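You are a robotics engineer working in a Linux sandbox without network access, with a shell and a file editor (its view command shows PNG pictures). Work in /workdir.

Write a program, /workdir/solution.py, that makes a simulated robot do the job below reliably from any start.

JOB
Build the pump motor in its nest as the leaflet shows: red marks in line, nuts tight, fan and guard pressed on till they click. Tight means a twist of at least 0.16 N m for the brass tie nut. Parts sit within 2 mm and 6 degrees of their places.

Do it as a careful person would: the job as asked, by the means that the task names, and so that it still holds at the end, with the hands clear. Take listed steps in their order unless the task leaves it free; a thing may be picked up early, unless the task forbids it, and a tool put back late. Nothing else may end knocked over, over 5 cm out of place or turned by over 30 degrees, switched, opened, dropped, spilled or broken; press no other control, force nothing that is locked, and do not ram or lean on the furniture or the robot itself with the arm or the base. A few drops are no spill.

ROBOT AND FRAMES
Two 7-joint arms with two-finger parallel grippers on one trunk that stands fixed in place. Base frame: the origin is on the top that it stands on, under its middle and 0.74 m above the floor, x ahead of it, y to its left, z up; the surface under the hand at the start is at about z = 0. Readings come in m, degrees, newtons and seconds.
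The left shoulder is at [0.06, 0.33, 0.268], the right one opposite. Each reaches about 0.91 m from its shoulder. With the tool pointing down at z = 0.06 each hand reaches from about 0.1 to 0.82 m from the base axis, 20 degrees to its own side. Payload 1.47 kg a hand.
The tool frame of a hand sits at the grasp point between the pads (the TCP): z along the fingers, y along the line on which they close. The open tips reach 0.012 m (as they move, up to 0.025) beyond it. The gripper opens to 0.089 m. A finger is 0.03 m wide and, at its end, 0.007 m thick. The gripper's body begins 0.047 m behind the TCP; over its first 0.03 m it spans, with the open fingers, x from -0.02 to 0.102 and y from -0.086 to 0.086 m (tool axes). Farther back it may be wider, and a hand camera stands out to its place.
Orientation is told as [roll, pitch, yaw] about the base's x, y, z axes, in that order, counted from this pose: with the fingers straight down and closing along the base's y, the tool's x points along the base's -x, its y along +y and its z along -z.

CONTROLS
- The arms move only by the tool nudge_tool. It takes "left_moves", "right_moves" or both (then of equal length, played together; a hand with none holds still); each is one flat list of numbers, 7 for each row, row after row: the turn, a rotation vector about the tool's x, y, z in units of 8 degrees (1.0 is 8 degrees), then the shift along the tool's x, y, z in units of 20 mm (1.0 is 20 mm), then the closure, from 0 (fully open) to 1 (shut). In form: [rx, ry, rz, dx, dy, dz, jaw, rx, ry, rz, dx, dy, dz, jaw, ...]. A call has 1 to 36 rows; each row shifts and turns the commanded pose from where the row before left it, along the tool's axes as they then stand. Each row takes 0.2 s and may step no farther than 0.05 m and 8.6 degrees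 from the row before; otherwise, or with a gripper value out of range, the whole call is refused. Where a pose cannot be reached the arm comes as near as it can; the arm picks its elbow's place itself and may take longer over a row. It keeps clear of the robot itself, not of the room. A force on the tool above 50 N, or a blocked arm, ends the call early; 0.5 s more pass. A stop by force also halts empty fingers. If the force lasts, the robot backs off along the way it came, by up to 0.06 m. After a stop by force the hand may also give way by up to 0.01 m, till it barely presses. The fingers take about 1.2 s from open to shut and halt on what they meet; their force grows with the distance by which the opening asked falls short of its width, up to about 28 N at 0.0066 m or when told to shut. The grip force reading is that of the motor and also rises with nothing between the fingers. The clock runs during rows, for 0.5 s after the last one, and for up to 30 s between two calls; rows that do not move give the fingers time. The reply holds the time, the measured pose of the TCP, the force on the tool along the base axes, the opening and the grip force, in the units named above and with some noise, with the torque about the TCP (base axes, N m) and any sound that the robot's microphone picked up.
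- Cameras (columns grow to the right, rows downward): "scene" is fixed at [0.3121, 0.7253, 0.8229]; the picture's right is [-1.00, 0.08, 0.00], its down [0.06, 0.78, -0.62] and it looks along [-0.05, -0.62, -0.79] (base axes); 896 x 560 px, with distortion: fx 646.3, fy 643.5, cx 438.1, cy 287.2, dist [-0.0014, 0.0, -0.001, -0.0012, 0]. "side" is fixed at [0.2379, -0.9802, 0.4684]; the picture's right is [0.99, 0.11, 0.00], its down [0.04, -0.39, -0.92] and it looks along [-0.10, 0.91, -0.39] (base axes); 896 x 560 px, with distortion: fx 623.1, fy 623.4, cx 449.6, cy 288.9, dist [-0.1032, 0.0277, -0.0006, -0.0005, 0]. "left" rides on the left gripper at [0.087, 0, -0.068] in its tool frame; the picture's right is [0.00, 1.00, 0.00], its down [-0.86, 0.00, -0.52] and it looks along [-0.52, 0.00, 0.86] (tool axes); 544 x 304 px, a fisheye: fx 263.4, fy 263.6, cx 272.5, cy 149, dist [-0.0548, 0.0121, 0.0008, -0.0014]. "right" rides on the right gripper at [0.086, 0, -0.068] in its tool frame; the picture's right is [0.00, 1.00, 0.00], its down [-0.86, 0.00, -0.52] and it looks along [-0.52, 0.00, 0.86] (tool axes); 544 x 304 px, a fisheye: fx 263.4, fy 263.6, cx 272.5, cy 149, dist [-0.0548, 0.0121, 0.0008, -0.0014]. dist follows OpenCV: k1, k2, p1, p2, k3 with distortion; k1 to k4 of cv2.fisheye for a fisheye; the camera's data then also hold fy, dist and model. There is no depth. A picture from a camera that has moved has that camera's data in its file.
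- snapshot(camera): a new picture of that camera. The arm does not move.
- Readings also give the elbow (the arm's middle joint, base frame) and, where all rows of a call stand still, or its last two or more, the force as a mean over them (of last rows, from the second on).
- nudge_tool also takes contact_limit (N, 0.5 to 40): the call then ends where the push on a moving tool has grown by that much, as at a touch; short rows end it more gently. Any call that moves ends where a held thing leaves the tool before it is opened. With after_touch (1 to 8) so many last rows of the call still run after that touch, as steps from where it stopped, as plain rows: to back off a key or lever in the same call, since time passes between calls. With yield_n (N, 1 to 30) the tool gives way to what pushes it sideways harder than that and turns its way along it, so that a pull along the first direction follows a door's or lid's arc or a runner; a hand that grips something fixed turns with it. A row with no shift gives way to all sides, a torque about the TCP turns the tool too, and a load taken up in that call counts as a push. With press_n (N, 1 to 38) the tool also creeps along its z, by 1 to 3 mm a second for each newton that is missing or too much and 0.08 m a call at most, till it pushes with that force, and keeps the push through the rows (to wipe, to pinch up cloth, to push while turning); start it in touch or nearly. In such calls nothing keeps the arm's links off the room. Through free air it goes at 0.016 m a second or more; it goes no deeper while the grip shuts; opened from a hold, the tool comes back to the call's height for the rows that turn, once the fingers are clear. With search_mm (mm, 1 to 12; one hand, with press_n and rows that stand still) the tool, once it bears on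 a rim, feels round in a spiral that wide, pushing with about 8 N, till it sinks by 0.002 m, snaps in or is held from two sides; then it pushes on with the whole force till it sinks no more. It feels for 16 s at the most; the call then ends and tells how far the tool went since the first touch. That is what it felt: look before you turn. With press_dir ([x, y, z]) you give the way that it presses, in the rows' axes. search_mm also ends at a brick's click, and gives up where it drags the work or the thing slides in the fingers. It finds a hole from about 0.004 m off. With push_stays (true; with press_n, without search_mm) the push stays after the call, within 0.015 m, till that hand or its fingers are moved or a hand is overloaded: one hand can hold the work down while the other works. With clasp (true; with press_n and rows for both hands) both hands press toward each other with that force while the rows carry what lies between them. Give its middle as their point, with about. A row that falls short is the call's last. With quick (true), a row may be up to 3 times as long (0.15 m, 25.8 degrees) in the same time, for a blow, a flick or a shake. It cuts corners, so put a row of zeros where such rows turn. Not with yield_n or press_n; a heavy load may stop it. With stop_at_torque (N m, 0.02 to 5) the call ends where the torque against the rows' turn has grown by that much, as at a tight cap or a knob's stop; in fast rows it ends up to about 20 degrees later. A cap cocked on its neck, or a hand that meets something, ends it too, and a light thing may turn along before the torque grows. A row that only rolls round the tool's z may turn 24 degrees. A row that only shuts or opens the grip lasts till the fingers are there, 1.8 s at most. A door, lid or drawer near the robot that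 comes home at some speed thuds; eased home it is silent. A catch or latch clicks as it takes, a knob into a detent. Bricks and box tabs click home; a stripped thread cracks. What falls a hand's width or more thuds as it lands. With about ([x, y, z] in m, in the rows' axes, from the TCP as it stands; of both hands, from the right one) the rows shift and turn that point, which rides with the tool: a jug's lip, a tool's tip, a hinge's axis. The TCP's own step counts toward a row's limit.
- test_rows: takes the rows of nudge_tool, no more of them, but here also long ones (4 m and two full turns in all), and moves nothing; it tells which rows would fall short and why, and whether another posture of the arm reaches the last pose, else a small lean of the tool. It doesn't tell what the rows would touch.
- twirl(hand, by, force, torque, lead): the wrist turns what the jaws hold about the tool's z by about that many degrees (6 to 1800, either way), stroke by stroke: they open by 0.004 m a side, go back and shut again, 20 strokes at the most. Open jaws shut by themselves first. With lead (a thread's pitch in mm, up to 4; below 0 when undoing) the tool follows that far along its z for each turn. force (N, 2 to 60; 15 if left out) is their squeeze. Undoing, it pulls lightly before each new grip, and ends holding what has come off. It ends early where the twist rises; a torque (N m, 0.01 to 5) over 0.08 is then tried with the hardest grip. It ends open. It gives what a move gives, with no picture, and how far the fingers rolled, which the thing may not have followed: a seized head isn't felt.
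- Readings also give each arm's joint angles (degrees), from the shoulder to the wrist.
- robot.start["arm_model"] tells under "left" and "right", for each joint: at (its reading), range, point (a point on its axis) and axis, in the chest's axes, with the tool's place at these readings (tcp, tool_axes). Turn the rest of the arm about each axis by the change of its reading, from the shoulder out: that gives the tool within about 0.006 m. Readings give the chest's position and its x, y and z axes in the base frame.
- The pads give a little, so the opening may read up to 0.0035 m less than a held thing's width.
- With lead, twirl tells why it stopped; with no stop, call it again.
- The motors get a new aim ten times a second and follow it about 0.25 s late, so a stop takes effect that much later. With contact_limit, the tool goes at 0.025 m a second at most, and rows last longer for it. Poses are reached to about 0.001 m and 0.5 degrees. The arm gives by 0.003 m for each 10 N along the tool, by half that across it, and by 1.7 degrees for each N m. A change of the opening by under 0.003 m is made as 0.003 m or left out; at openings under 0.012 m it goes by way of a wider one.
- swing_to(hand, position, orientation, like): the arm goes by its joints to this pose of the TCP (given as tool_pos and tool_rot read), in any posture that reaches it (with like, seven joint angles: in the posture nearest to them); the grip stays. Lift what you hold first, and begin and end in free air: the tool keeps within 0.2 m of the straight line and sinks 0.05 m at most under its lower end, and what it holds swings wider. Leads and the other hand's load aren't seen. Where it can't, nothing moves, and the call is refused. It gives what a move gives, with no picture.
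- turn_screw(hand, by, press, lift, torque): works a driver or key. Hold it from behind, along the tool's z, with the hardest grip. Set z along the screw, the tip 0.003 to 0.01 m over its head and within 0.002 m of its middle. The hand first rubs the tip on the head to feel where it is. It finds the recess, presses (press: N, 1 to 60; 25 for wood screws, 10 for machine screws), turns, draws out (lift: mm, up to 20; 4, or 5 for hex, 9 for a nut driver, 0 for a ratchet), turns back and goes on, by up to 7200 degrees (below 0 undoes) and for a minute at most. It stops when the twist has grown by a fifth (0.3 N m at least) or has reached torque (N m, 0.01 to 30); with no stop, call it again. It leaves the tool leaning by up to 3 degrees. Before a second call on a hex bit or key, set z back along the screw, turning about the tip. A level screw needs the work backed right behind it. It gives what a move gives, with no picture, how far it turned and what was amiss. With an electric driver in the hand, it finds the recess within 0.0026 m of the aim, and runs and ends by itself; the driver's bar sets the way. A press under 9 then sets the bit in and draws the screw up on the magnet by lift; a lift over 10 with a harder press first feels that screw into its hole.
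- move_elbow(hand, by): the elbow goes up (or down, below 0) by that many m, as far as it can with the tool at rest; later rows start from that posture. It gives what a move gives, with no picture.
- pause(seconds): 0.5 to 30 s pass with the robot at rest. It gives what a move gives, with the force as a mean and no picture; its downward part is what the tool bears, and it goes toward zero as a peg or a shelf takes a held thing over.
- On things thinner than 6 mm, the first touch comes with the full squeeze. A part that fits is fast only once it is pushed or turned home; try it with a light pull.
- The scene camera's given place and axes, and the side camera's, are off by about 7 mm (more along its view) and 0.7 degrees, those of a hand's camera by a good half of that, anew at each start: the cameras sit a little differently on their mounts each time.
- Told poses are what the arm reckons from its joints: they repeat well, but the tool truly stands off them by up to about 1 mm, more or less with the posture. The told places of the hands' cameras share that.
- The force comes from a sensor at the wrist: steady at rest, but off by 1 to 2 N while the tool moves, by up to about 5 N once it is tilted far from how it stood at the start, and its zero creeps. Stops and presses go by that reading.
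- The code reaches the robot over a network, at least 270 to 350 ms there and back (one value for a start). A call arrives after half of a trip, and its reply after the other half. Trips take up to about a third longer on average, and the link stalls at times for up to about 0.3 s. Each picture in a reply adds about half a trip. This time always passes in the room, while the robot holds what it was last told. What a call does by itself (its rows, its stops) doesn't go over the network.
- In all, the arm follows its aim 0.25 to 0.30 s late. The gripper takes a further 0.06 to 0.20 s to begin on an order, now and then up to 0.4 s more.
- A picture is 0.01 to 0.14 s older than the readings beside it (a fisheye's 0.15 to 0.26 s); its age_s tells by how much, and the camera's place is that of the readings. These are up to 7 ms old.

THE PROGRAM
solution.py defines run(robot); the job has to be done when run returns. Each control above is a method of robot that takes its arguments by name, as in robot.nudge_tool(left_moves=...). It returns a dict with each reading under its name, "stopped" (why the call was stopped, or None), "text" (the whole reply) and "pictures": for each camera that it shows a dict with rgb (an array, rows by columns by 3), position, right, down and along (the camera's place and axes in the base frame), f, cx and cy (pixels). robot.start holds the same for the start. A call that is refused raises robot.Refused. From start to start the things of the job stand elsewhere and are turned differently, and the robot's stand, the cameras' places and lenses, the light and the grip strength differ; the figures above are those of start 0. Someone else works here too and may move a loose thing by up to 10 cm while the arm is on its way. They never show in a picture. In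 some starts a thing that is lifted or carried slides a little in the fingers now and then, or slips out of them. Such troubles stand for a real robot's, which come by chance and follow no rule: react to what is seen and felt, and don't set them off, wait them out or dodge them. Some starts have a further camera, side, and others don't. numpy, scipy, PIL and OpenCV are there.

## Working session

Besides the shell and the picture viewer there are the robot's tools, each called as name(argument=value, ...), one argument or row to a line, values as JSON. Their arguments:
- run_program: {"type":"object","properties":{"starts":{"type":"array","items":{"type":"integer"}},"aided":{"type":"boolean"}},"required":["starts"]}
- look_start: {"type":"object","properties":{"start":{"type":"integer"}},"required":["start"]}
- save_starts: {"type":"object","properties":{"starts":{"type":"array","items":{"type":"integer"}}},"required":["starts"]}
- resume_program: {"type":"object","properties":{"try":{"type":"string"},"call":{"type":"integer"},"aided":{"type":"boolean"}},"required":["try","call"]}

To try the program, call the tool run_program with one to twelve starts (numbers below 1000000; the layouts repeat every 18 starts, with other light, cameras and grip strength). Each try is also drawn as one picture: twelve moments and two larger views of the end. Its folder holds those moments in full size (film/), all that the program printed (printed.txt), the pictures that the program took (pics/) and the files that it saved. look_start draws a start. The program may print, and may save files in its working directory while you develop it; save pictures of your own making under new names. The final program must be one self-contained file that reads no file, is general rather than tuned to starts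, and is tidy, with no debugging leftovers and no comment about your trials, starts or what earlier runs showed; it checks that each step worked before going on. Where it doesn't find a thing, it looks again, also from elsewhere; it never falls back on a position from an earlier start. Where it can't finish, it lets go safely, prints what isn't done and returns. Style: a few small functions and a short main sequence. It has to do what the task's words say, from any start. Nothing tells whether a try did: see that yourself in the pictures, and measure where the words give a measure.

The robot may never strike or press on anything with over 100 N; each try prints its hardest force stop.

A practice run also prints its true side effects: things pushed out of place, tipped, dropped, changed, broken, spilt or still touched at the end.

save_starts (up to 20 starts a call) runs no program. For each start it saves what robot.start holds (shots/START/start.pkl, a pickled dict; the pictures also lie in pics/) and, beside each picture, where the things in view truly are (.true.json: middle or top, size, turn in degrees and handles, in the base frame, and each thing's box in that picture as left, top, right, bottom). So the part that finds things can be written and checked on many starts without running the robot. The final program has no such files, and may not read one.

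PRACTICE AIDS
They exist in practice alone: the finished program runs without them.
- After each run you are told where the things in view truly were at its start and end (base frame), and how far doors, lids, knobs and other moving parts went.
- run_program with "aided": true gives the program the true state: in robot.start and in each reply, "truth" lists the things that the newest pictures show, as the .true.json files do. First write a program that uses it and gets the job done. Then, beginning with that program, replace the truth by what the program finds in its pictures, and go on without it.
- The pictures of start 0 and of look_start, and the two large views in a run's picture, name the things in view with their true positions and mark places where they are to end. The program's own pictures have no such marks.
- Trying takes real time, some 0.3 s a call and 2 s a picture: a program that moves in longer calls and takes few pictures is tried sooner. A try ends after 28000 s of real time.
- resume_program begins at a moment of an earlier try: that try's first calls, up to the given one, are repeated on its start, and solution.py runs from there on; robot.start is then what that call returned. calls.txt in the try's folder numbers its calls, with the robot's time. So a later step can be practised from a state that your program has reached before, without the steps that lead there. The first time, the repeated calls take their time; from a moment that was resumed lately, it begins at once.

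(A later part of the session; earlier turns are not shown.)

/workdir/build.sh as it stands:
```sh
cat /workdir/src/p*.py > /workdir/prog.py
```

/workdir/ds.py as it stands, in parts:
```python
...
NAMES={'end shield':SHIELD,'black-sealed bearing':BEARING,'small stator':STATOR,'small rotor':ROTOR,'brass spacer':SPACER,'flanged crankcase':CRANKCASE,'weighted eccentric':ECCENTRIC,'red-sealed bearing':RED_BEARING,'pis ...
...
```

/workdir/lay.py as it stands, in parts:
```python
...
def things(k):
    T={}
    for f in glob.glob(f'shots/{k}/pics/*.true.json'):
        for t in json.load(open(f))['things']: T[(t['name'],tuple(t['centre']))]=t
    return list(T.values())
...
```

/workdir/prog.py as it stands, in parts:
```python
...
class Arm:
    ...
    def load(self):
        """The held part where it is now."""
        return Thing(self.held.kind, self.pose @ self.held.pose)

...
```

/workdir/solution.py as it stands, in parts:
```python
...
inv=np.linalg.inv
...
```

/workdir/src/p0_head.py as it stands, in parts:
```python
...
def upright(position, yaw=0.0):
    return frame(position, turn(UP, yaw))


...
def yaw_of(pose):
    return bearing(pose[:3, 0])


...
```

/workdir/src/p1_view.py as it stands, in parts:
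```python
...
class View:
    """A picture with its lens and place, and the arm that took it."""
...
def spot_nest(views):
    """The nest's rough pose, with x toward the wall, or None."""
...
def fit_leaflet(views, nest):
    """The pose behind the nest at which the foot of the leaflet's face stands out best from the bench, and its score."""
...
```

```bash
cd /workdir && cat solution.py dev.py ds.py fake.py lay.py lg.sh; cat /tmp/s5.py /tmp/s8.py /tmp/t3.py
```

```text
import sys; sys.path.insert(0,'/workdir')
from prog import *
from dev import *
from lay import things
NAMES={'end shield':SHIELD,'black-sealed bearing':BEARING,'small stator':STATOR,'small rotor':ROTOR,'brass spacer':SPACER,'flanged crankcase':CRANKCASE,'weighted eccentric':ECCENTRIC,'red-sealed bearing':RED_BEARING,'piston rod':ROD,'blue collar':COLLAR,'brass tie nut':NUT,'white fan':FAN,'four-legged guard':GUARD}
def true_pose(t):
    k=NAMES[t['name']]; P=upright([*t['centre'][:2],t['foot_top_z'][0]],t['yaw'])
    if k is ROD: return upright([*t['centre'][:2],0],t['yaw'])@frame([0.0195,0,0.0033],turn([0,1,0],9.6))
    P=P@upright([{CRANKCASE:.009,ECCENTRIC:-.004}.get(k,0),0,0])
    return P if k.period else upright(P[:3,3])
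def show(P): return f'{(P[:3,3]*1e3).round(2)} {np.degrees(cv2.Rodrigues(P[:3,:3])[0][:,0]).round(2)}'
inv=np.linalg.inv
def setup(robot):
    n=number(); cwd=os.getcwd(); os.chdir('/workdir'); T=things(n%18); os.chdir(cwd)
    spy=Spy(robot); cell=Cell(spy)
    L=[t for t in T if 'motor leaflet' in t['name']][0]
    cell.leaflet=upright([*L['centre'][:2],0],L['yaw']+90)
    N=spot_nest([View(p) for p in robot.start['pictures'].values()])[1]
    cell.nest=N=upright(N[:3,3],yaw_of(N)+round((L['yaw']+90-yaw_of(N))/90)*90)
    cell.things=[Thing(NAMES[t['name']],true_pose(t)) for t in T if t['name'] in NAMES and apart(t['centre'],N[:3,3])<0.75]
    for arm in cell.arms:
        b=bearing(N[:3,3]-arm.shoulder); V=[]
        for i,(rel,h,pitch,aside) in enumerate([(-135,0.18,20,0),(-45,0.18,20,0),(0,0.26,12,0),(0,0.2,25,0.09),(45,0.18,20,0),(135,0.18,20,0)]):
            spy.tag=f'cal{arm.name}{i}'
            v=cell.look_at(N[:3,3],h,pitch,[arm],[b+rel+d for d in(0,-15,15)],[(aside,b+rel,z) for z in (0,0.03,0.06,0.1)])
            if v is None: spy.say('NOLOOK',spy.tag)
            else: V.append(v)
        m0=arm.mount; arm.mount,cell.nest,w=calibrate(V,N); N=cell.nest; spy.say('cal',show(inv(m0)@arm.mount),show(N),w)
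    cell.motor=N@upright([0,0,0],-90)
    return cell
def truth_line(cell):
    out=[]
    for t in cell.robot.seen:
        if t['name'] in NAMES and apart(t['centre'],cell.motor[:3,3])<0.06:
            c=carry(inv(cell.motor),t['centre'])*1e3
            out.append(f"{t['name'].split()[-1][:4]} {c[0]:.1f},{c[1]:.1f} z{t['foot_top_z'][0]*1e3:.0f} y{wrap(t['yaw']-yaw_of(cell.motor)):.0f} t{t['tilt']}")
    cell.robot.say('TRUE','; '.join(out))
def take(cell,index):
    step=STEPS[index]; kind=step.kind; spy=cell.robot; say=spy.say; tag=f's{index}'
    thing=[t for t in cell.things if t.kind is kind][-1]
    arm,grasp,above,joints,direct=plan_taking(cell,step,thing)
    h=yaw_of(above); spy.tag=tag+'top'
    top=cell.look_at(thing.position,LOOK_HEIGHT+max(0,kind.height-0.04),arms=[arm],headings=[h,h+30,h-30,h+90,h-90])
    ts=[t for t in spy.seen if NAMES.get(t['name']) is kind]; P0=thing.pose
    if ts: 
        P0=min(map(true_pose,ts),key=lambda P:apart(P[:3,3],thing.position))
        if apart(P0[:3,3],thing.position)>0.003: say('MOVED')
    sp=(3,3,0.4,0.05,0.05,3 if kind.period else 0.01)
    P,w=fit_pose([top],kind.outline,P0,sp); say('top',show(inv(P0)@P),round(w,2))
    cell.things.remove(thing); thing=Thing(kind,P); cell.things.append(thing)
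    arm.parked=False
    arm,grasp,above,joints,direct=plan_taking(cell,step,thing,top)
    assert cell.goto(arm,above,joints)
    arm.open_to(approach_gap(kind)); spy.tag=tag+'pre'; pre=arm.look(True)
    P,w=fit_pose([pre],kind.outline,thing.pose,sp); say('pre alone',show(inv(thing.pose@grasp)@P@grasp),round(w,2))
    P,w=fit_pose([top,pre],kind.outline,thing.pose,(3,3,1,0.05,0.05,sp[5])); say('both',show(inv(thing.pose@grasp)@P@grasp),round(w,2))
    arm.move(backed(P@grasp,0.012),0.015)
    arm.move(P@grasp,0.003,contact_limit=5)
    arm.grip()
    held=inv(arm.pose)@P; say('held',show(grasp@held),'gap',arm.gap)
    held[1,3]=inv(grasp)[1,3]
    cell.things.remove(thing); arm.held=Thing(kind,held)
    arm.move(backed(arm.pose,0.06),0.015); spy.tag=tag+'held'; v=arm.look()
    hs=(2,2,0.5,0.2,0.2,2 if kind.period else 0.01)
    Q,w=fit_pose([v],kind.outline,arm.pose@held,hs); say('inhand',show(inv(arm.pose)@Q@inv(held)),round(w,2))
    return arm,grasp,direct
def do(cell,index):
    step=STEPS[index]; kind=step.kind; spy=cell.robot; say=spy.say; tag=f's{index}'
    arm,grasp,direct=take(cell,index)
    if not direct:
        spy.tag=tag+'aside'; set_aside(cell,step,arm); arm,grasp,direct=take(cell,index)
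    held=arm.held.pose; hs=(2,2,0.5,0.2,0.2,2 if kind.period else 0.01)
    spin,hover,joints=next(fittings(cell,step,arm,grasp))
    assert cell.goto(arm,hover,joints)
    res=[]
    for name,back in (('off',0.045),('hov',0)):
        arm.move(hover@frame([-back,0,0]),0.02); spy.tag=tag+name; v=arm.look()
        Q,w=fit_pose([v],kind.outline,arm.pose@held,hs); say('inhand',show(inv(arm.pose)@Q@inv(held)),round(w,2))
        M,w=sight_motor(cell,v,Thing(kind,arm.pose@held)); res.append(M); say('motor',show(inv(cell.motor)@M),'in tool',(arm.pose[:3,:3].T@(M-cell.motor)[:3,3]*1e3).round(2),round(w,2))
    truth_line(cell)
    M=upright(res[0][:3,3]*[1,1,0],yaw_of(res[0]))
    seat=M@step.seat@upright([0,0,0],spin); home=seat@inv(held); home=tool_pose(home[:3,3],yaw_of(home))
    home=shifted(home,(seat[:3,3]-(home@held)[:3,3]))
    def at(z): return shifted(home,(z*MM-seat[2,3])*UP)
    def foot(): return say('   foot',show(inv(M@step.seat)@arm.pose@held@upright([0,0,0],-spin)),'M',arm.read('moment'))
    arm.move(at(step.entry+6),0.012); arm.move(at(step.entry+4),0.012,rest=2); foot()
    goal=step.place[2]+step.drop
    if step.entry-goal>14:
        r=arm.move(at(step.entry-6),0.001,rest=2,contact_limit=4); foot()
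    r=arm.move(at(goal-4),0.0012,rest=2,contact_limit=4); foot()
    arm.nudge(arm.still(3)); foot()
    z=(arm.pose@held)[2,3]/MM
    if kind in(FAN,GUARD):
        arm.nudge(arm.still(12),press_n=26); foot()
    elif z>goal+2 and kind is not NUT:
        arm.nudge(arm.still(3),press_n=8,search_mm=3); foot()
    spy.tag=tag+'in'; arm.look(True); truth_line(cell)
    if kind is NUT:
        for i in range(2):
            r=cell.call('twirl',hand=arm.name,by=1800,force=15,torque=0.22,lead=1.0); foot(); arm.look(); truth_line(cell)
            if 'twist' in r['text']: break
    arm.open_to(kind.width*MM+0.006)
    if kind is BEARING:
        p=arm.pose; arm.rise(0.012); arm.open_to(0.0125); arm.move(shifted(p,0.006*UP),0.002); arm.nudge(arm.still(10),press_n=22); say('tips z',arm.pose[2,3]-tip_reach(arm.gap)); arm.look(True); truth_line(cell); arm.rise(0.01)
    arm.move(shifted(arm.pose,(hover[2,3]+0.01-arm.pose[2,3])*UP),0.015)
    cell.built.append(Thing(kind,cell.motor@step.seat))
    spy.tag=tag+'after'; arm.look(); truth_line(cell)
def run(robot):
    cell=resume(robot) or setup(robot)
    for index in range(len(cell.built),15):
        save(cell,index); do(cell,index)
    save(cell,index+1)
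    print('done',cell.robot.last['clock'])
import os, json, time, pickle, numpy as np
from PIL import Image
np.set_printoptions(precision=4,suppress=True,linewidth=200)
def number(): return int(os.getcwd().split('start')[-1].split('_')[0])
class Spy:
    """logs calls and saves each snapshot with camera data, readings and truth"""
    def __init__(s,robot,n=0):
        s.robot=robot; s.start=robot.start; s.Refused=robot.Refused; s.last=robot.start; s.n=n; s.tag=''
        s.note(robot.start); os.makedirs('my',exist_ok=True); s.log=open('log.txt','w')
        pickle.dump(robot.start,open('my/start.pkl','wb'))
    def note(s,r):
        s.seen=r.get('truth') or getattr(s,'seen',[])
    def say(s,*a,**k): print(*a,file=s.log,flush=True)
    def __getattr__(s,name):
        if name.startswith('__'): raise AttributeError(name)
        def call(**kw):
            try: r=getattr(s.robot,name)(**kw)
            except s.Refused as e:
                s.say(f'- {name} REFUSED',str(e)[:200],{k:np.round(v,3).tolist() for k,v in kw.items() if k in('position','like')}); raise
            s.n+=1; s.note(r)
            if name=='snapshot':
                pic=r['pictures'][kw['camera']]
                d=dict(picture=pic,camera=kw['camera'],read={k:v for k,v in s.last.items() if k not in('pictures','text','arm_model','truth')},truth=r.get('truth'),tag=s.tag)
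                pickle.dump(d,open(f'my/{s.n:04d}_{s.tag}.pkl','wb')); s.say(f'{s.n} snap {kw["camera"]} {s.tag}')
            elif name=='test_rows': s.say(f'{s.n} test',r['text'][:200])
            else:
                s.last=r; h=kw.get('hand') or ('left' if 'left_moves' in kw else 'right')
                opt=' '.join(f'{k[:7]}={np.round(v,4).tolist() if not isinstance(v,(str,bool)) else v}' for k,v in kw.items() if k not in('hand','left_moves','right_moves','position','orientation','like'))
                known=('clock','left_','right_','chest','left joints','right joints','truth')
                extra=[l for l in r['text'].split('\n') if not l.startswith(known)]
                f=lambda v:' '.join(map(str,v))
                s.say(f"{s.n} {r['clock']} {name[:5]} {h[0]} {opt} p[{f(np.round(np.array(r[h+'_tool_pos'])*1000,1))}] r[{f(r[h+'_tool_rot'])}] F[{f(r.get(h+'_mean force',r[h+'_wrist_force']))}] g{r[h+'_finger_gap']*1000:.1f}",
                      'q[%s]'%f(np.round(r[h+'_joint angles']).astype(int)) if name=='swing_to' else '',' | '.join(extra)[:420])
            return r
        return call
def save(cell,name):
    spy=cell.robot; cell.robot=None; rd=cell.reading; cell.reading=None
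    pickle.dump((spy.n,cell),open(f'my/ck_{name}.pkl','wb')); cell.robot=spy; cell.reading=rd; spy.say(f'== {name} at call {spy.n}')
def resume(robot):
    """resume.json: {start number: checkpoint file}"""
    if robot.start['clock']==0: return None
    n,cell=pickle.load(open(json.load(open('/workdir/resume.json'))[str(number())],'rb'))
    cell.robot=Spy(robot,n); cell.reading=robot.start
    return cell
from prog import *
import pickle,glob
from types import SimpleNamespace
from devlib import sheet
from lay import things
np.set_printoptions(precision=4,suppress=True,linewidth=200)
def lv(f,fix=None):
    d=pickle.load(open(f,'rb')); h=d['camera']; r=d['read']
    if h in('left','right'):
        tool=frame(r[h+'_tool_pos'],Rotation.from_euler('xyz',r[h+'_tool_rot'],degrees=True).as_matrix()@TOLD_ZERO)
        v=View(d['picture'],SimpleNamespace(mount=fix[h+'_mount'] if fix and h+'_mount' in fix else inv(tool)@told_place(d['picture'])@(np.eye(4) if fix is None else fix[h]),pose=tool,gap=r[h+'_finger_gap'],name=h))
    else: v=View(d['picture'])
    v.hand=h; v.tag=d['tag']; v.truth=d['truth']; v.file=f
    return v
def views(run,pat,fix=None): return [lv(f,fix) for f in sorted(glob.glob(f'/workdir/runs/{run}/my/*_{pat}.pkl'))]
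def gam(im,g=0.7): return (255*(np.clip(im,0,255)/255)**g).astype(np.uint8)
def patch(v,P,half,n=240):
    a=np.array(P)-v.eye; a/=np.linalg.norm(a); r=v.pose[:3,0]-a*(a@v.pose[:3,0]); r/=np.linalg.norm(r); d=np.cross(a,r)
    s=np.linspace(-half,half,n); pts=np.array(P)+s[None,:,None]*r+s[:,None,None]*d
    return gam(sample(v.rgb,v.pixels(pts),cv2.INTER_CUBIC))
NAMES={'end shield':SHIELD,'black-sealed bearing':BEARING,'small stator':STATOR,'small rotor':ROTOR,'brass spacer':SPACER,'flanged crankcase':CRANKCASE,'weighted eccentric':ECCENTRIC,'red-sealed bearing':RED_BEARING,'piston rod':ROD,'blue collar':COLLAR,'brass tie nut':NUT,'white fan':FAN,'four-legged guard':GUARD}
def true_pose(t):
    k=NAMES[t['name']]; P=upright([*t['centre'][:2],t['foot_top_z'][0]],t['yaw'])
    if k is ROD: return upright([*t['centre'][:2],0],t['yaw'])@frame([0.0195,0,0.0033],turn([0,1,0],9.6))
    P=P@upright([{CRANKCASE:.009,ECCENTRIC:-.004}.get(k,0),0,0])
    return P if k.period else upright(P[:3,3])
RUNS=['010_start%d'%k for k in (18,20,22,25,29,31,32,33,34)]
def cal(run): return pickle.load(open(f'/workdir/runs/{run}/cal.pkl','rb'))
def parts(k,N): return [t for t in things(k%18) if t['name'] in NAMES and apart(t['centre'],N[:3,3])<0.75]
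"""offline stand-in robot: kinematics only"""
import pickle, numpy as np, sys, os
sys.path.insert(0,'/workdir')
import prog
from scipy.spatial.transform import Rotation
class Fake:
    class Refused(Exception): pass
    def __init__(s,k):
        s.start=pickle.load(open(f'/workdir/shots/{k}/start.pkl','rb')); s.r=dict(s.start); s.r['text']=''; s.swings=0
    def swing_to(s,hand,position,orientation,like):
        s.swings+=1
        s.r=dict(s.r); s.r[hand+'_tool_pos']=list(position); s.r[hand+'_tool_rot']=list(np.round(orientation,2)); s.r[hand+'_joint angles']=list(like); return s.r
    def nudge_tool(s,**kw): return s.r
    def snapshot(s,camera): return dict(pictures={camera:s.start['pictures'][camera]})
from devlib import *
import json
def things(k):
    T={}
    for f in glob.glob(f'shots/{k}/pics/*.true.json'):
        for t in json.load(open(f))['things']: T[(t['name'],tuple(t['centre']))]=t
    return list(T.values())
if __name__=='__main__':
  ims=[]
  for k in range(18):
    c=load(f'shots/{k}/pics/000_scene.png')
    res=0.004;W,H=400,280
    im=plane(c,[0.3,0,0],[0,-1,0],[-1,0,0],W,H,res,cv2.INTER_AREA).copy()
    def px(p): return (int(-p[1]/res+W/2),int(-(p[0]-0.3)/res+H/2))
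    for t in things(k):
        box=cv2.boxPoints(((t['centre'][0],t['centre'][1]),(t['size'][0],t['size'][1]),t['yaw']))
        cv2.polylines(im,[np.array([px(b) for b in box])],True,(255,255,0),1)
    for s in(-1,1):
        cv2.circle(im,px([0.06,0.33*s]),int(0.21/res),(255,0,0),1); cv2.circle(im,px([0.06,0.33*s]),int(0.72/res),(255,0,255),1)
    cv2.circle(im,px([0,0]),int(0.045/res),(0,255,255),1)
    cv2.putText(im,str(k),(5,20),0,0.7,(255,255,255),2)
    ims.append(im)
  sheet(ims,5,'v/a.png')
# usage: lg.sh run fromstep tostep
sed -n "/^== $2 at/,/^== $3 at/p" runs/$1/log.txt | grep -v ' snap ' | grep -v ' swing [lr]  p.*\] $' | sed 's/stopped in row \([0-9]*\) ([a-z]* hand): the force on the tool changed by as much as was asked; the commanded pose now lies on the row.s line, as far along as the tool got/TOUCH \1/; s/^TRUE .*; \([^;]*;[^;]*\)$/TRUE \1/' | cut -c1-${4:-420}
import sys,time; sys.path.insert(0,'/workdir')
from ds import *
from fake import Fake
from multiprocessing import Pool
KINDS=list(NAMES.values())
def blinds(cell,v,L):
    d=pickle.load(open(v.file,'rb'))['read']; out=[]
    for arm in cell.arms:
        _,p,_=arm.chain(np.array(d[arm.name+'_joint angles']))
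        for a,b,r in ((p[1]*[1,1,0],p[1],0.05),(p[1],p[3],0.06),(p[3],p[5],0.055)):
            out+=[(*x,r) for x in np.linspace(a,b,12)]
    out+=[(x,y,(a+b)/2,r) for x,y,r,a,b in MAST]
    out+=[(*carry(L,[-0.0965*(1-t),y,0.265*t]),0.02) for t in np.linspace(0.06,0.94,12) for y in np.linspace(-0.195,0.195,16)]
    return np.array(out)
def load(run,pat):
    c=cal(run); k=int(run[9:]); V=views(run,pat,c); cell=Cell(Fake(k%18))
    L=[t for t in things(k%18) if 'motor leaflet' in t['name']][0]; L=upright([*L['centre'][:2],0],L['yaw']+90)
    for v in V: v.hide(blinds(cell,v,L))
    return V,parts(k,c['left_nest'])
def one(run):
    V,T=load(run,sys.argv[1]); t0=time.time(); out=[]; R={}
    for k in KINDS: out+=[(int(s*100),th) for s,th in recognise(V,k,[(v,v.eye,v.eye[2]*0.55) for v in V])]
    Ps=[true_pose(u) for u in T]
    for t,P in zip(T,Ps):
        k=NAMES[t['name']]
        mine=max([s for s,th in out if th.kind is k and apart(th.position,P[:3,3])<0.013],default=0)
        oth=max([(s,th.kind.name.split()[-1 if 'rass' in th.kind.name or 'end' in th.kind.name else 0][:3]) for s,th in out if th.kind is not k and apart(th.position,P[:3,3])<0.015],default=(0,''))
        false=max([s for s,th in out if th.kind is k and min(apart(th.position,Q[:3,3]) for Q in Ps)>0.015],default=0)
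        R.setdefault(k.name,[]).append(f'{mine}/{oth[0]}{oth[1]}/{false}')
    return R,round(time.time()-t0)
if __name__=='__main__':
  res=Pool(2).map(one,RUNS); print([r[1] for r in res])
  for k in KINDS: print(k.name[:8].ljust(8),' '.join(','.join(r.get(k.name,['-'])).ljust(11) for r,_ in res))
import sys,time; sys.path.insert(0,'/workdir'); sys.path.insert(0,'/tmp')
from s5 import *
def one(run):
    V,T=load(run,'top_*'); t0=time.time(); out=[]; R={}; ims=[]
    for v in V:
        for k in KINDS:
            for s,th in recognise([v],k,[(v,v.eye,0.1)])[:3]:
                if s<0.25: continue
                P,w=fit_pose([v],k.outline,th.pose,(2,2,0.4,0.05,0.05,3 if k.period else 0.01))
                out.append((int(s*100),int(w*100),Thing(k,P),v))
    Ps=[true_pose(u) for u in T]; key=lambda o:o[0]*o[1]
    for t,P in zip(T,Ps):
        k=NAMES[t['name']]
        mine=max([o for o in out if o[2].kind is k and apart(o[2].position,P[:3,3])<0.013],key=key,default=(0,0))
        R.setdefault(k.name,[]).append(f'{mine[0]}*{mine[1]}')
    for k in KINDS:
        false=max([o for o in out if o[2].kind is k and min([apart(o[2].position,Q[:3,3]) for Q,t in zip(Ps,T) if NAMES[t['name']] is k]+[1])>0.015],key=key,default=None)
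        im=np.zeros((130,130,3),np.uint8)
        if false: im=patch(false[3],false[2].centre,k.radius*1.5,130); cv2.putText(im,f'{false[0]}*{false[1]}',(0,15),0,0.6,(255,255,0),2)
        ims.append(im)
    return R,round(time.time()-t0),ims
res=Pool(2).map(one,RUNS); print([r[1] for r in res])
for k in KINDS: print(k.name[:8].ljust(8),' '.join(','.join(r.get(k.name,['-'])).ljust(11) for r,_,_ in res))
sheet([im for r in res for im in r[2]],13,'v/a.png')
import sys,os,time; sys.path.insert(0,'/workdir')
from fake import *
import solution, prog
from prog import *
for k in map(int,sys.argv[1:]):
    os.makedirs(f'/tmp/f_start{k}',exist_ok=True); os.chdir(f'/tmp/f_start{k}'); f=Fake(k)
    solution.calibrate=lambda V,N:(V[0].arm.mount,N,1)
    t=time.time(); cell=solution.setup(f); print(k,'setup',round(time.time()-t,1),f.swings,open('log.txt').read().count('NOLOOK'),end=': ')
    t0=time.time()
    for step in STEPS:
        ts=[t for t in cell.things if t.kind is step.kind]
        if not ts: print('?',end=' '); cell.built.append(Thing(step.kind,cell.motor@step.seat)); continue
        thing=ts[0]
        p=plan_taking(cell,step,thing)
        print(step.kind.name.split()[-1][:4],(p[0].name[0]+('' if p[4] else f'*{180-tilt_of(p[1]):.0f}')) if p else 'NONE',end='; ')
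        cell.things.remove(thing); cell.built.append(Thing(step.kind,cell.motor@step.seat))
    print(round(time.time()-t0,1))
```

View /workdir/start0/pics/000_scene.png

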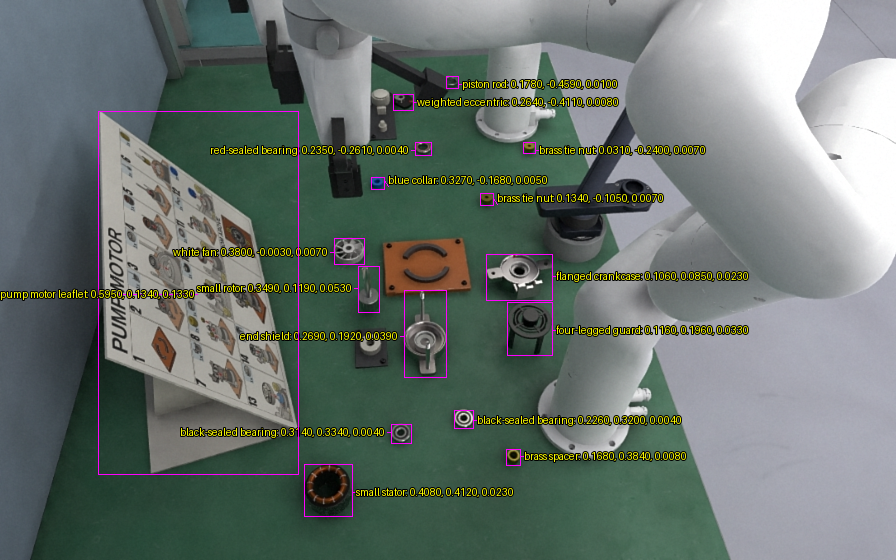

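```bash
cd /workdir && ls runs runs/012_start17 runs/012_start17/film; sh lg.sh 012_start17 6 7 260; sh lg.sh 012_start17 13 15 260
```

```text
runs:
002_start2
003_start0
004_start0
004_start9
005_start0
006_start12
006_start14
006_start15
006_start7
006_start8
006_start9
007_start17
007_start6
007_start7
007_start8
008_start6
009_start0
009_start1
010_start18
010_start20
010_start22
010_start25
010_start29
010_start31
010_start32
010_start33
010_start34
011_start17
011_start9
012_start1
012_start17
012_start6

runs/012_start17:
calls.txt
film
film.png
log.txt
my
pics
printed.txt
solution.py

runs/012_start17/film:
00_0s.png
01_38s.png
02_85s.png
03_123s.png
04_172s.png
05_267s.png
06_372s.png
07_645s.png
08_814s.png
09_952s.png
10_1172s.png
11_1325s.png
== 6 at call 280
283 448.8 nudge l  p[207.2 -250.6 86.5] r[0.0 20.1 89.9] F[0.52 -0.84 -1.0] g86.4  
top [-0.44  1.16 -0.03] [0. 0. 0.] 0.84
290 462.9 nudge l  p[210.6 -307.8 73.8] r[-0.1 -9.9 -179.8] F[0.64 0.34 -0.6] g36.8  
pre alone [-0.84  0.6  -0.01] [ 0. -0. -0.] 0.89
both [-0.23  0.35 -0.92] [0. 0. 0.] 0.77
292 465.0 nudge l  p[204.8 -307.9 42.1] r[0.3 -10.1 179.6] F[0.7 0.4 -0.5] g36.8  
293 466.6 nudge l contact=5 p[203.8 -308.3 30.3] r[-0.2 -10.0 -179.8] F[0.5 0.4 -0.4] g36.8  
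294 468.5 nudge l  p[203.9 -308.3 30.4] r[-0.2 -10.0 -179.8] F[0.54 0.4 -0.4] g20.9  
held [-0.89 -0.    0.01] [-0.2   0.   -0.17] gap 0.0209
295 470.2 nudge l  p[214.5 -308.1 88.9] r[-0.2 -10.0 -179.8] F[0.6 1.0 -1.4] g20.9  
296 471.3 nudge l  p[214.6 -308.4 89.3] r[-0.2 -10.0 -179.8] F[0.54 0.41 -0.8] g20.9  
inhand [-0.02  0.48  0.05] [ 0.02  0.02 -0.  ] 0.79
- swing_to REFUSED it found no way there; nothing moved {'position': [0.215, -0.308, 0.17], 'like': [73.051, 44.457, 0.0, 61.991, 9.769, 76.83, 70.756]}
299 475.8 nudge l  p[372.6 2.0 89.1] r[-0.4 -10.0 133.8] F[0.45 0.75 -0.56] g20.9  
301 478.1 nudge l  p[372.7 2.9 35.8] r[0.0 -10.0 133.8] F[0.4 0.7 -0.5] g20.9  
302 480.8 nudge l contact=3 p[373.0 2.4 30.5] r[0.0 -10.0 133.3] F[0.5 0.9 -0.1] g20.9  TOUCH 9
303 482.2 nudge l  p[372.9 2.3 30.4] r[0.0 -10.0 133.3] F[0.53 0.8 -0.18] g36.8  
304 483.9 nudge l  p[372.7 2.6 79.4] r[-0.4 -10.1 133.9] F[0.3 0.8 -0.5] g36.8  
308 489.8 nudge l  p[333.3 42.0 86.0] r[-0.2 20.1 134.9] F[0.23 -0.75 -0.69] g36.8  
top [-0.12  0.72 -0.06] [0. 0. 0.] 0.84
313 496.1 nudge l  p[374.7 0.9 74.2] r[0.1 0.2 134.9] F[0.4 0.1 -0.46] g36.8  
pre alone [-0.35  0.82 -0.23] [ 0. -0. -0.] 0.92
both [-0.01  0.38 -0.74] [0. 0. 0.] 0.68
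315 498.1 nudge l  p[374.9 0.7 41.4] r[-0.3 -0.3 134.9] F[0.4 0.2 -0.4] g36.8  
316 499.8 nudge l contact=5 p[374.7 0.1 30.3] r[0.1 0.1 134.9] F[0.3 0.2 -0.4] g36.8  
317 501.6 nudge l  p[374.6 0.2 30.4] r[0.1 0.1 135.2] F[0.42 0.23 -0.17] g20.9  
held [ 0.01  0.34 -0.45] [ 0.14  0.   -0.2 ] gap 0.0209
318 503.5 nudge l  p[374.7 1.0 90.2] r[0.2 0.1 135.2] F[0.5 0.1 -0.8] g20.9  
319 504.5 nudge l  p[374.7 1.0 89.9] r[0.2 0.1 135.2] F[0.45 0.09 -0.78] g20.9  
inhand [ 0.05  0.33 -0.19] [-0.   -0.03 -0.  ] 0.93
322 507.9 nudge l  p[276.0 -20.5 172.5] r[-0.2 0.0 120.0] F[0.4 0.5 -0.4] g20.9  
323 509.0 nudge l  p[276.6 -20.2 172.6] r[-0.1 0.0 120.1] F[0.51 0.12 -0.62] g20.9  
inhand [-0.05  0.34 -0.13] [-0.01 -0.02 -0.  ] 0.93
motor [ 0.17 -0.12 -0.13] [0.   0.   0.73] in tool [0.09 0.19 0.13] 0.27
325 511.0 nudge l  p[298.9 -60.4 173.1] r[-0.1 0.0 120.0] F[0.4 0.3 -0.6] g20.9  
326 512.1 nudge l  p[298.5 -60.4 172.8] r[-0.1 0.0 120.1] F[0.36 0.32 -0.66] g20.9  
inhand [-0.04  0.34 -0.13] [-0.01 -0.02 -0.  ] 0.92
motor [-0.18  0.4  -0.13] [-0.   -0.    1.83] in tool [ 0.04 -0.43  0.13] 0.31
TRUE cran -9.1,-1.8 z51 y3 t0; nut 1.1,44.1 z143 y89 t0
328 514.4 nudge l  p[298.6 -59.1 122.7] r[0.2 0.1 121.1] F[0.5 0.2 -0.6] g20.9  
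329 515.9 nudge l  p[298.3 -60.6 120.7] r[-0.1 -0.2 121.1] F[0.4 0.21 -0.8] g20.9  
   foot [ 0.8  -0.6  11.98] [ 0.02  0.36 -0.07] M [-0.05, 0.06, 0.0]
330 518.2 nudge l contact=4 p[299.0 -59.6 116.4] r[-0.1 -0.3 121.1] F[0.2 0.9 0.2] g20.9  TOUCH 7
   foot [-0.23  0.09  7.68] [-0.03  0.45 -0.07] M [0.01, 0.08, -0.01]
331 519.6 nudge l  p[299.0 -59.7 116.5] r[-0.1 -0.3 121.1] F[0.15 0.97 0.02] g20.9  
   foot [-0.13  0.09  7.78] [-0.03  0.45 -0.07] M [0.01, 0.06, -0.01]
TRUE cran -9.1,-1.8 z51 y2 t0; nut 0.1,45.1 z86 y90 t0
333 582.4 twirl l by=1800 force=15 torque=0.22 lead=1.0 p[298.9 -59.4 113.7] r[0.9 0.1 -39.0] F[0.65 0.52 -0.27] g32.1  fingers rolled: 1060.0 | strokes: 7
   foot [-0.31  0.59  4.98] [  -0.73    0.87 -160.17] M [-0.06, 0.1, 0.0]
334 584.0 nudge l  p[298.9 -59.4 113.7] r[0.9 0.1 -39.0] F[0.71 0.48 -0.25] g20.9  
TRUE cran -8.0,0.2 z51 y1 t0; nut 0.1,44.1 z81 y110 t0
336 644.6 twirl l by=1800 force=15 torque=0.22 lead=1.0 p[299.7 -58.6 110.2] r[0.2 -0.2 -39.1] F[0.62 0.5 -0.1] g32.1  fingers rolled: 900.0 | strokes: 6
   foot [-0.71  1.28  1.48] [   0.24    0.38 -160.27] M [-0.07, 0.09, -0.01]
337 646.2 nudge l  p[299.7 -58.6 110.2] r[0.2 -0.2 -39.1] F[0.62 0.46 -0.05] g20.9  
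TRUE cran -9.0,1.2 z51 y1 t0; nut -0.9,45.1 z79 y-67 t0
339 648.0 nudge l  p[299.7 -58.6 110.2] r[0.2 -0.2 -39.1] F[0.65 0.48 -0.11] g26.7  
340 649.9 nudge l  p[300.6 -58.6 183.7] r[0.1 -0.2 -39.1] F[0.7 0.5 -0.3] g26.7  
341 650.9 nudge l  p[300.6 -58.9 183.6] r[0.1 -0.2 -39.1] F[0.67 0.4 -0.26] g26.7  
TRUE cran -9.0,1.2 z51 y1 t0; nut -0.9,45.1 z79 y-67 t0
== 7 at call 342
== 13 at call 629
635 1227.4 nudge l  p[386.9 261.3 87.0] r[-0.2 20.0 74.9] F[1.16 -0.33 -0.47] g26.7  
top [-1.35  0.31 -0.12] [0. 0. 0.] 0.84
638 1233.4 nudge l  p[370.6 205.1 72.2] r[0.0 0.0 164.9] F[0.98 0.49 -0.13] g64.8  
pre alone [ 0.36 -0.07  0.29] [-0.  0.  0.] 0.69
both [ 0.02 -0.03  0.72] [-0.   -0.01 -0.  ] 0.77
640 1236.2 nudge l  p[371.2 203.0 38.3] r[0.0 0.0 164.9] F[1.0 0.4 0.0] g64.8  
641 1238.2 nudge l contact=5 p[369.9 204.5 25.8] r[0.0 0.0 164.9] F[0.9 0.5 0.0] g64.8  
642 1240.0 nudge l  p[370.0 204.6 25.8] r[0.0 0.1 165.3] F[0.99 0.55 0.03] g48.9  
held [ 0.63 -0.26  0.39] [ 0.03  0.11 -0.3 ] gap 0.0489
643 1241.9 nudge l  p[369.9 204.6 86.7] r[0.0 0.1 165.3] F[1.1 0.3 -0.4] g48.9  
644 1242.9 nudge l  p[369.8 204.9 86.1] r[0.0 0.0 165.3] F[1.05 0.53 -0.36] g48.9  
inhand [0.22 0.39 0.1 ] [-0.01 -0.03 -0.  ] 0.49
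649 1251.2 nudge l  p[232.1 -22.0 171.6] r[0.0 -0.1 120.1] F[1.3 0.5 -0.2] g48.9  
650 1252.3 nudge l  p[232.4 -21.9 171.5] r[0.0 -0.1 120.1] F[1.14 0.48 -0.14] g48.9  
inhand [0.09 0.41 0.12] [-0.02  0.01 -0.  ] 0.54
motor [-0.5   0.01 -0.14] [-0.    0.   -0.43] in tool [-0.43 -0.26  0.14] 0.26
652 1254.5 nudge l  p[255.0 -60.0 171.0] r[0.0 0.5 120.6] F[1.2 0.6 -0.3] g48.9  
653 1255.6 nudge l  p[255.0 -60.0 170.9] r[0.0 0.4 120.6] F[1.01 0.64 -0.19] g48.9  
inhand [0.16 0.34 0.1 ] [-0.06 -0.02 -0.  ] 0.54
motor [-0.67  0.05 -0.15] [-0.   -0.    0.71] in tool [-0.55 -0.39  0.15] 0.37
TRUE nut 0.1,44.1 z79 y-69 t0; fan 1.0,1.1 z145 y-84 t0
655 1257.4 nudge l  p[254.7 -59.2 155.1] r[0.0 -0.3 120.1] F[1.0 0.4 -0.3] g48.9  
656 1258.9 nudge l  p[254.3 -59.0 152.6] r[0.0 -0.3 120.1] F[1.16 0.51 -0.08] g48.9  
   foot [-0.08 -0.31 17.95] [-0.21  0.35 -0.01] M [-0.07, 0.16, 0.0]
657 1263.6 nudge l contact=4 p[254.7 -58.5 133.5] r[0.0 0.3 120.1] F[1.1 0.8 0.4] g48.9  TOUCH 19
   foot [-0.34  0.23 -1.14] [ 0.1  -0.17 -0.01] M [-0.06, 0.16, 0.01]
658 1265.1 nudge l  p[254.7 -58.5 133.5] r[0.0 0.3 120.1] F[1.01 0.87 0.38] g48.9  
   foot [-0.34  0.23 -1.14] [ 0.1  -0.17 -0.01] M [-0.06, 0.15, 0.0]
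659 1268.3 nudge l press_n=26 p[256.9 -62.8 117.1] r[0.0 1.1 120.2] F[-0.12 4.22 17.87] g47.2  heard: snap
   foot [  4.28   2.63 -17.53] [ 0.5  -0.86  0.09] M [0.05, 0.16, -0.02]
TRUE nut 0.1,44.1 z79 y-69 t0; fan 2.0,1.1 z106 y-76 t1
661 1270.8 nudge l  p[256.9 -62.6 117.1] r[-0.1 1.0 120.2] F[0.91 0.84 0.18] g55.2  
662 1272.6 nudge l  p[255.0 -59.2 169.2] r[0.0 0.3 120.2] F[0.9 0.4 0.0] g55.2  
663 1273.7 nudge l  p[255.2 -59.0 169.0] r[0.0 0.3 120.2] F[1.04 0.5 -0.02] g55.2  
TRUE nut 0.1,44.1 z79 y-69 t0; fan 1.0,1.1 z106 y-76 t1
== 14 at call 664
667 1279.0 nudge l  p[363.4 303.3 112.7] r[0.0 19.9 -140.9] F[0.51 1.1 0.3] g55.2  
top [ 0.64  1.02 -0.36] [-0.   -0.01  0.3 ] 0.6
670 1283.7 nudge l  p[407.7 340.2 126.3] r[-0.2 0.1 174.4] F[1.05 0.53 -0.02] g40.5  
pre alone [ 0.98  0.5  -0.99] [-0.   -0.01  0.42] 0.35
both [-0.    0.01 -0.02] [-0.   -0.01  0.51] 0.41
672 1285.7 nudge l  p[407.1 339.7 92.3] r[0.3 0.1 173.9] F[1.2 0.4 0.1] g40.0  
673 1287.3 nudge l contact=5 p[408.5 339.6 80.9] r[-0.3 -0.4 173.4] F[1.3 0.5 0.0] g40.0  
674 1289.2 nudge l  p[408.6 339.7 81.2] r[-0.3 -0.3 173.4] F[1.16 0.5 0.13] g23.7  
held [ 0.16  0.4  -0.35] [-0.1   0.4   0.39] gap 0.0237
675 1291.1 nudge l  p[408.6 340.2 140.9] r[-0.2 -0.3 173.4] F[1.2 0.5 -0.4] g23.7  
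676 1292.1 nudge l  p[408.7 340.3 140.7] r[-0.2 -0.3 173.4] F[1.09 0.58 -0.37] g23.7  
inhand [ 0.91  0.68 -0.93] [ 0.03 -0.04  0.46] 0.37
681 1301.1 nudge l  p[215.7 -37.7 225.7] r[0.0 -0.3 150.2] F[1.3 0.6 -0.4] g23.7  
682 1302.2 nudge l  p[216.1 -37.9 225.8] r[0.0 -0.3 150.2] F[1.19 0.58 -0.23] g23.7  
inhand [ 0.17  0.29 -0.02] [-0.02 -0.07  0.85] 0.29
motor [ 0.1   0.42 -0.43] [-0.    0.   -0.48] in tool [ 0.41 -0.12  0.43] 0.48
684 1304.5 nudge l  p[255.2 -59.9 225.8] r[-0.1 0.1 150.3] F[1.1 0.5 -0.2] g23.7  
685 1305.6 nudge l  p[254.9 -59.7 225.4] r[-0.1 0.0 150.3] F[1.05 0.53 -0.25] g23.7  
inhand [0.02 0.18 0.16] [-0.03 -0.05  1.07] 0.26
motor [-0.25 -0.38  0.07] [ 0.   -0.    0.87] in tool [-0.45 -0.02 -0.07] 0.51
TRUE fan 1.0,1.1 z106 y-76 t1; guar -0.0,0.1 z144 y-179 t0
687 1308.0 nudge l  p[255.5 -60.4 169.2] r[0.3 0.1 149.3] F[1.1 0.6 -0.5] g23.7  
688 1309.5 nudge l  p[256.4 -60.5 167.2] r[-0.2 -0.1 149.3] F[1.15 0.55 -0.3] g23.7  
   foot [-0.18  0.76  9.66] [ 0.11 -0.18 -0.07] M [-0.07, 0.16, 0.0]
689 1313.6 nudge l contact=4 p[254.9 -59.7 156.0] r[-0.2 0.1 149.3] F[1.94 1.92 2.87] g23.7  TOUCH 14
   foot [-0.83 -0.5  -1.54] [ 0.29 -0.28 -0.07] M [-0.03, 0.14, 0.0]
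690 1315.0 nudge l  p[255.1 -59.7 156.0] r[-0.1 0.0 149.4] F[1.12 0.82 0.48] g23.7  
   foot [-0.78 -0.5  -1.54] [ 0.15 -0.32  0.03] M [-0.05, 0.16, 0.01]
691 1318.3 nudge l press_n=26 p[256.3 -62.5 154.6] r[0.1 0.6 149.4] F[-2.26 7.08 22.64] g23.7  heard: snap
   foot [ 2.69  1.31 -2.94] [ 0.57 -0.79  0.03] M [0.13, 0.19, 0.01]
TRUE fan 2.0,1.1 z106 y-75 t1; guar 3.0,1.1 z73 y-179 t1
693 1321.0 nudge l  p[255.6 -61.2 154.0] r[0.2 0.6 149.4] F[0.79 1.13 0.18] g29.5  
694 1323.0 nudge l  p[255.2 -59.9 220.8] r[-0.1 0.0 149.4] F[1.0 0.6 0.0] g29.5  
695 1324.1 nudge l  p[255.2 -60.0 220.8] r[-0.1 -0.1 149.4] F[1.01 0.67 0.05] g29.5  
TRUE fan 1.0,1.1 z106 y-75 t0; guar 1.0,1.1 z74 y-179 t0
== 15 at call 696
```

```bash
cd /workdir && tail -c 1500 runs/012_start17/printed.txt; echo; python - <<'E'
import sys; sys.path.insert(0,'/workdir')
from ds import *
for f in sorted(glob.glob('runs/012_start17/my/*after.pkl'))[8:]:
    d=pickle.load(open(f,'rb'))
    print(d['tag'],[(t['name'].split()[-1][:4],t['yaw'],t['tilt'],round(t['foot_top_z'][0]*1e3)) for t in d['truth'] if t['name'] in NAMES and t['foot_top_z'][0]>0.005])
print(d['truth'][0])
for k in (0,7): print(sorted((t['name'],round(float(np.hypot(*t['centre'][:2])),2)) for t in things(k)))
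E
grep -n -B6 -A3 'left the tool' runs/012_start1/log.txt | cut -c1-230 | head -30; grep -n -B4 -A3 'left the tool' runs/012_start6/log.txt | cut -c1-230 | head -60; free -m
```

```text
done 1324.1

s8after [('shie', 89.0, 0, 10), ('bear', -141.0, 0, 72), ('bear', 143.0, 0, 21), ('stat', -124.0, 0, 18), ('roto', -64.0, 0, 17), ('spac', -63.0, 0, 56), ('cran', -91.0, 0, 51), ('nut', -47.0, 0, 79), ('nut', -159.0, 0, 79)]
s9after [('shie', 89.0, 0, 10), ('bear', -141.0, 0, 72), ('bear', 143.0, 0, 21), ('stat', -124.0, 0, 18), ('roto', -64.0, 0, 17), ('spac', -63.0, 0, 56), ('cran', -91.0, 0, 51), ('ecce', -91.0, 0, 80), ('nut', -47.0, 0, 79), ('nut', -159.0, 0, 79)]
s10after [('shie', 89.0, 0, 10), ('bear', -141.0, 0, 72), ('bear', 143.0, 0, 21), ('stat', -124.0, 0, 18), ('roto', -64.0, 0, 17), ('spac', -63.0, 0, 56), ('cran', -91.0, 0, 51), ('ecce', -91.0, 0, 80), ('bear', -145.0, 0, 88), ('nut', -47.0, 0, 79), ('nut', -159.0, 0, 79)]
s11after [('shie', 89.0, 0, 10), ('bear', -141.0, 0, 72), ('bear', 143.0, 0, 21), ('stat', -124.0, 0, 18), ('roto', -64.0, 0, 17), ('spac', -63.0, 0, 56), ('cran', -91.0, 0, 51), ('ecce', -91.0, 0, 80), ('bear', -146.0, 0, 88), ('rod', -90.0, 0, 75), ('nut', -47.0, 0, 79), ('nut', -159.0, 0, 79)]
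s12after [('shie', 89.0, 0, 10), ('bear', -141.0, 0, 72), ('bear', 143.0, 0, 21), ('stat', -124.0, 0, 18), ('roto', -64.0, 0, 17), ('spac', -63.0, 0, 56), ('cran', -91.0, 0, 51), ('ecce', -91.0, 0, 80), ('bear', -146.0, 0, 88), ('rod', -91.0, 0, 75), ('coll', 44.0, 0, 96), ('nut', -47.0, 0, 79), ('nut', -159.0, 0, 79)]
s13after [('shie', 90.0, 0, 10), ('bear', -142.0, 0, 72), ('bear', 143.0, 0, 21), ('stat', -124.0, 0, 18), ('roto', -59.0, 1, 17), ('spac', -58.0, 1, 56), ('cran', -90.0, 0, 51), ('ecce', -92.0, 0, 80), ('bear', -147.0, 0, 88), ('rod', -90.0, 0, 75), ('coll', 43.0, 0, 96), ('nut', -47.0, 0, 79), ('nut', -159.0, 0, 79), ('fan', -166.0, 1, 106)]
s14after [('shie', 90.0, 0, 10), ('bear', -142.0, 0, 72), ('bear', 144.0, 0, 21), ('stat', -123.0, 0, 18), ('roto', -58.0, 0, 17), ('spac', -58.0, 0, 56), ('cran', -90.0, 0, 51), ('ecce', -91.0, 0, 80), ('bear', -146.0, 0, 88), ('rod', -90.0, 0, 75), ('coll', 44.0, 0, 96), ('nut', -46.0, 0, 79), ('nut', -158.0, 0, 79), ('fan', -165.0, 0, 106), ('guar', 91.0, 0, 74)]
{'name': 'end shield', 'centre': [0.255, -0.06, 0.049], 'size': [0.062, 0.106, 0.077], 'yaw': 90.0, 'tilt': 0, 'foot_top_z': [0.01, 0.087]}
[('black-sealed bearing', 0.39), ('black-sealed bearing', 0.46), ('blue collar', 0.37), ('brass spacer', 0.42), ('brass tie nut', 0.17), ('brass tie nut', 0.24), ('end shield', 0.33), ('flanged crankcase', 0.14), ('four-legged guard', 0.23), ('piston rod', 0.49), ('pump motor leaflet', 0.61), ('red-sealed bearing', 0.35), ('small rotor', 0.37), ('small stator', 0.58), ('weighted eccentric', 0.49), ('white fan', 0.38)]
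[('black-sealed bearing', 0.21), ('black-sealed bearing', 0.43), ('blue collar', 0.33), ('brass spacer', 0.13), ('brass tie nut', 0.26), ('brass tie nut', 0.64), ('end shield', 0.55), ('flanged crankcase', 0.51), ('four-legged guard', 0.43), ('piston rod', 0.5), ('pump motor leaflet', 0.62), ('red-sealed bearing', 0.4), ('small rotor', 0.09), ('small stator', 0.3), ('weighted eccentric', 0.36), ('white fan', 0.16)]
66-59 99.7 nudge l  p[135.7 -109.5 31.7] r[-0.5 0.0 47.5] F[0.07 0.02 0.69] g61.9  
67-held [ 0.   -0.01 -0.2 ] [-0.01 -0.5   0.02] gap 0.0619
68-60 101.4 nudge l  p[135.6 -109.3 91.9] r[-0.5 0.0 47.5] F[0.0 0.0 -1.0] g61.9  
69-61 102.4 nudge l  p[135.6 -108.9 91.2] r[-0.4 0.0 47.5] F[-0.02 0.02 -0.95] g61.9  
70-62 snap left s0held
71-inhand [ 0.38 -0.17 -0.17] [-0.14 -0.02 -0.24] 0.25
72:63 105.0 swing l  p[160.7 -94.3 113.2] r[-0.2 0.2 86.7] F[1.1 -0.3 0.8] g29.5 q[71 3 6 134 -1 43 -16] stopped (left hand): the held thing left the tool; the commanded pose is now the measured one
441-309 576.8 nudge r  p[233.4 -597.0 42.1] r[0.1 -0.1 120.0] F[0.0 -1.3 -0.3] g36.4  
442-310 578.8 nudge r contact=5 p[234.9 -596.8 28.7] r[-0.3 0.1 119.9] F[-0.2 -1.5 -0.6] g36.4  
443-311 580.7 nudge r  p[235.3 -597.3 29.8] r[-0.3 0.2 120.0] F[-0.62 -1.28 0.66] g20.8  
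444-held [-1.05  0.03 -0.06] [ 0.02  0.36 -0.  ] gap 0.0208
445:312 582.5 nudge r  p[235.0 -597.5 89.3] r[-0.3 0.2 120.0] F[0.2 -1.5 -0.7] g0.0  stopped in row 4 (right hand): the held thing left the tool; the commanded pose is now the measured one
446-313 583.5 nudge r  p[235.1 -597.6 89.1] r[-0.3 0.2 120.0] F[0.0 -1.52 -0.88] g0.0  
447-314 snap right s7held
448-inhand [0. 0. 0.] [0. 0. 0.] 0.0
               total        used        free      shared  buff/cache   available
Mem:            3984         361        3553          13         296        3623
Swap:              0           0           0
```

```bash
cd /workdir && sh build.sh && cat > /tmp/l1.py <<'E'
import sys,time; sys.path.insert(0,'/workdir')
from ds import *
from multiprocessing import Pool
def one(k):
    s=pickle.load(open(f'shots/{k}/start.pkl','rb')); V=[View(p) for p in s['pictures'].values()]
    t=time.time(); sc,N=spot_nest(V)
    L=[t for t in things(k) if 'motor leaflet' in t['name']][0]; L=upright([*L['centre'][:2],0],L['yaw']+90)
    out=[]
    for d in (0,90,-90):
        n=N@upright([0,0,0],d)
        if abs(yaw_of(n))>75: continue
        w,P=fit_leaflet(V,n); e=inv(L)@P
        out.append(f'[{yaw_of(n):.0f}: {w:.2f} e {e[0,3]*1e3:.0f} {e[1,3]*1e3:.0f} {yaw_of(e):.0f}]')
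    return f'{k} {len(V)} {sc:.2f} L{yaw_of(L):.0f} '+' '.join(out)+f' {time.time()-t:.1f}'
for r in Pool(2).map(one,[*range(18),*range(36,54)]): print(r)
E
python /tmp/l1.py
```

```text
0 4 0.45 L13 [-2: 2.98 e 2 -1 2] 1.1
1 4 0.63 L1 [0: 3.37 e 2 5 1] 1.1
2 4 0.43 L-41 [-44: 2.96 e 1 7 0] [46: 0.16 e -197 294 102] 1.3
3 4 0.69 L-44 [-44: 3.00 e -2 4 -2] [46: 0.13 e -126 331 88] 1.2
4 4 0.54 L16 [0: 3.79 e 6 -2 0] 1.1
5 4 0.52 L-42 [40: 0.62 e 8 226 -12] [-50: 3.60 e -4 -6 1] 1.2
6 4 0.55 L8 [0: 3.66 e -1 -15 1] 1.1
7 4 0.69 L-1 [0: 3.33 e 2 -1 0] 1.3
8 4 0.79 L-10 [0: 2.73 e 7 13 -0] 1.1
9 4 0.81 L3 [0: 3.83 e -3 -8 -0] 1.1
10 4 0.38 L36 [-44: 0.19 e -182 -306 -104] [46: 2.92 e -3 -6 1] 1.2
11 4 0.63 L6 [0: 3.34 e 2 7 -0] 1.1
12 4 0.37 L-1 [0: 2.58 e -8 -2 0] 1.0
13 4 0.65 L-40 [-44: 2.83 e 5 -4 -0] [46: 0.14 e -383 377 104] 1.2
14 4 0.56 L3 [0: 3.29 e -3 5 1] 1.1
15 4 0.49 L6 [0: 2.89 e -1 -8 -0] 1.0
16 4 0.41 L49 [44: 1.94 e 6 -4 -1] [-46: 0.20 e -344 -272 -81] 1.2
17 4 0.87 L-2 [0: 3.48 e -1 -8 1] 1.1
36 4 0.50 L13 [0: 2.97 e 6 2 -0] 1.1
37 4 0.38 L1 [0: 2.48 e 2 -2 -0] 1.1
38 4 0.26 L-41 [-52: 2.80 e -4 13 1] [38: 0.23 e -238 291 106] 1.2
39 4 0.58 L-44 [-44: 2.38 e 2 4 -1] [46: 0.18 e -358 319 73] 1.2
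40 4 0.39 L16 [0: 2.69 e -14 -8 -0] 1.1
41 4 0.52 L-42 [-44: 2.83 e 5 2 1] [46: 0.14 e -352 252 113] 1.3
42 4 0.60 L8 [0: 2.91 e 2 -6 0] 1.2
43 4 0.58 L-1 [0: 3.69 e 0 -3 1] 1.1
44 4 1.00 L-10 [0: 3.31 e -3 2 0] 1.1
45 4 0.64 L3 [0: 3.76 e 2 1 -0] 1.1
46 4 0.76 L36 [44: 3.14 e 1 -11 1] [-46: 0.24 e -73 -363 -92] 1.3
47 4 0.46 L6 [-2: 2.64 e -5 9 1] 1.2
48 4 0.32 L-1 [0: 3.21 e -1 8 0] 1.1
49 4 0.50 L-40 [-44: 2.20 e 3 6 0] [46: 0.37 e -255 465 89] 1.2
50 4 0.25 L3 [-2: 2.57 e -3 2 1] 1.1
51 4 0.63 L6 [0: 2.24 e 8 -0 -0] 1.1
52 4 0.68 L49 [48: 2.82 e -3 -4 -1] [-42: 0.16 e -433 -269 -114] 1.2
53 4 0.68 L-2 [0: 3.39 e 0 8 -1] 1.1
```

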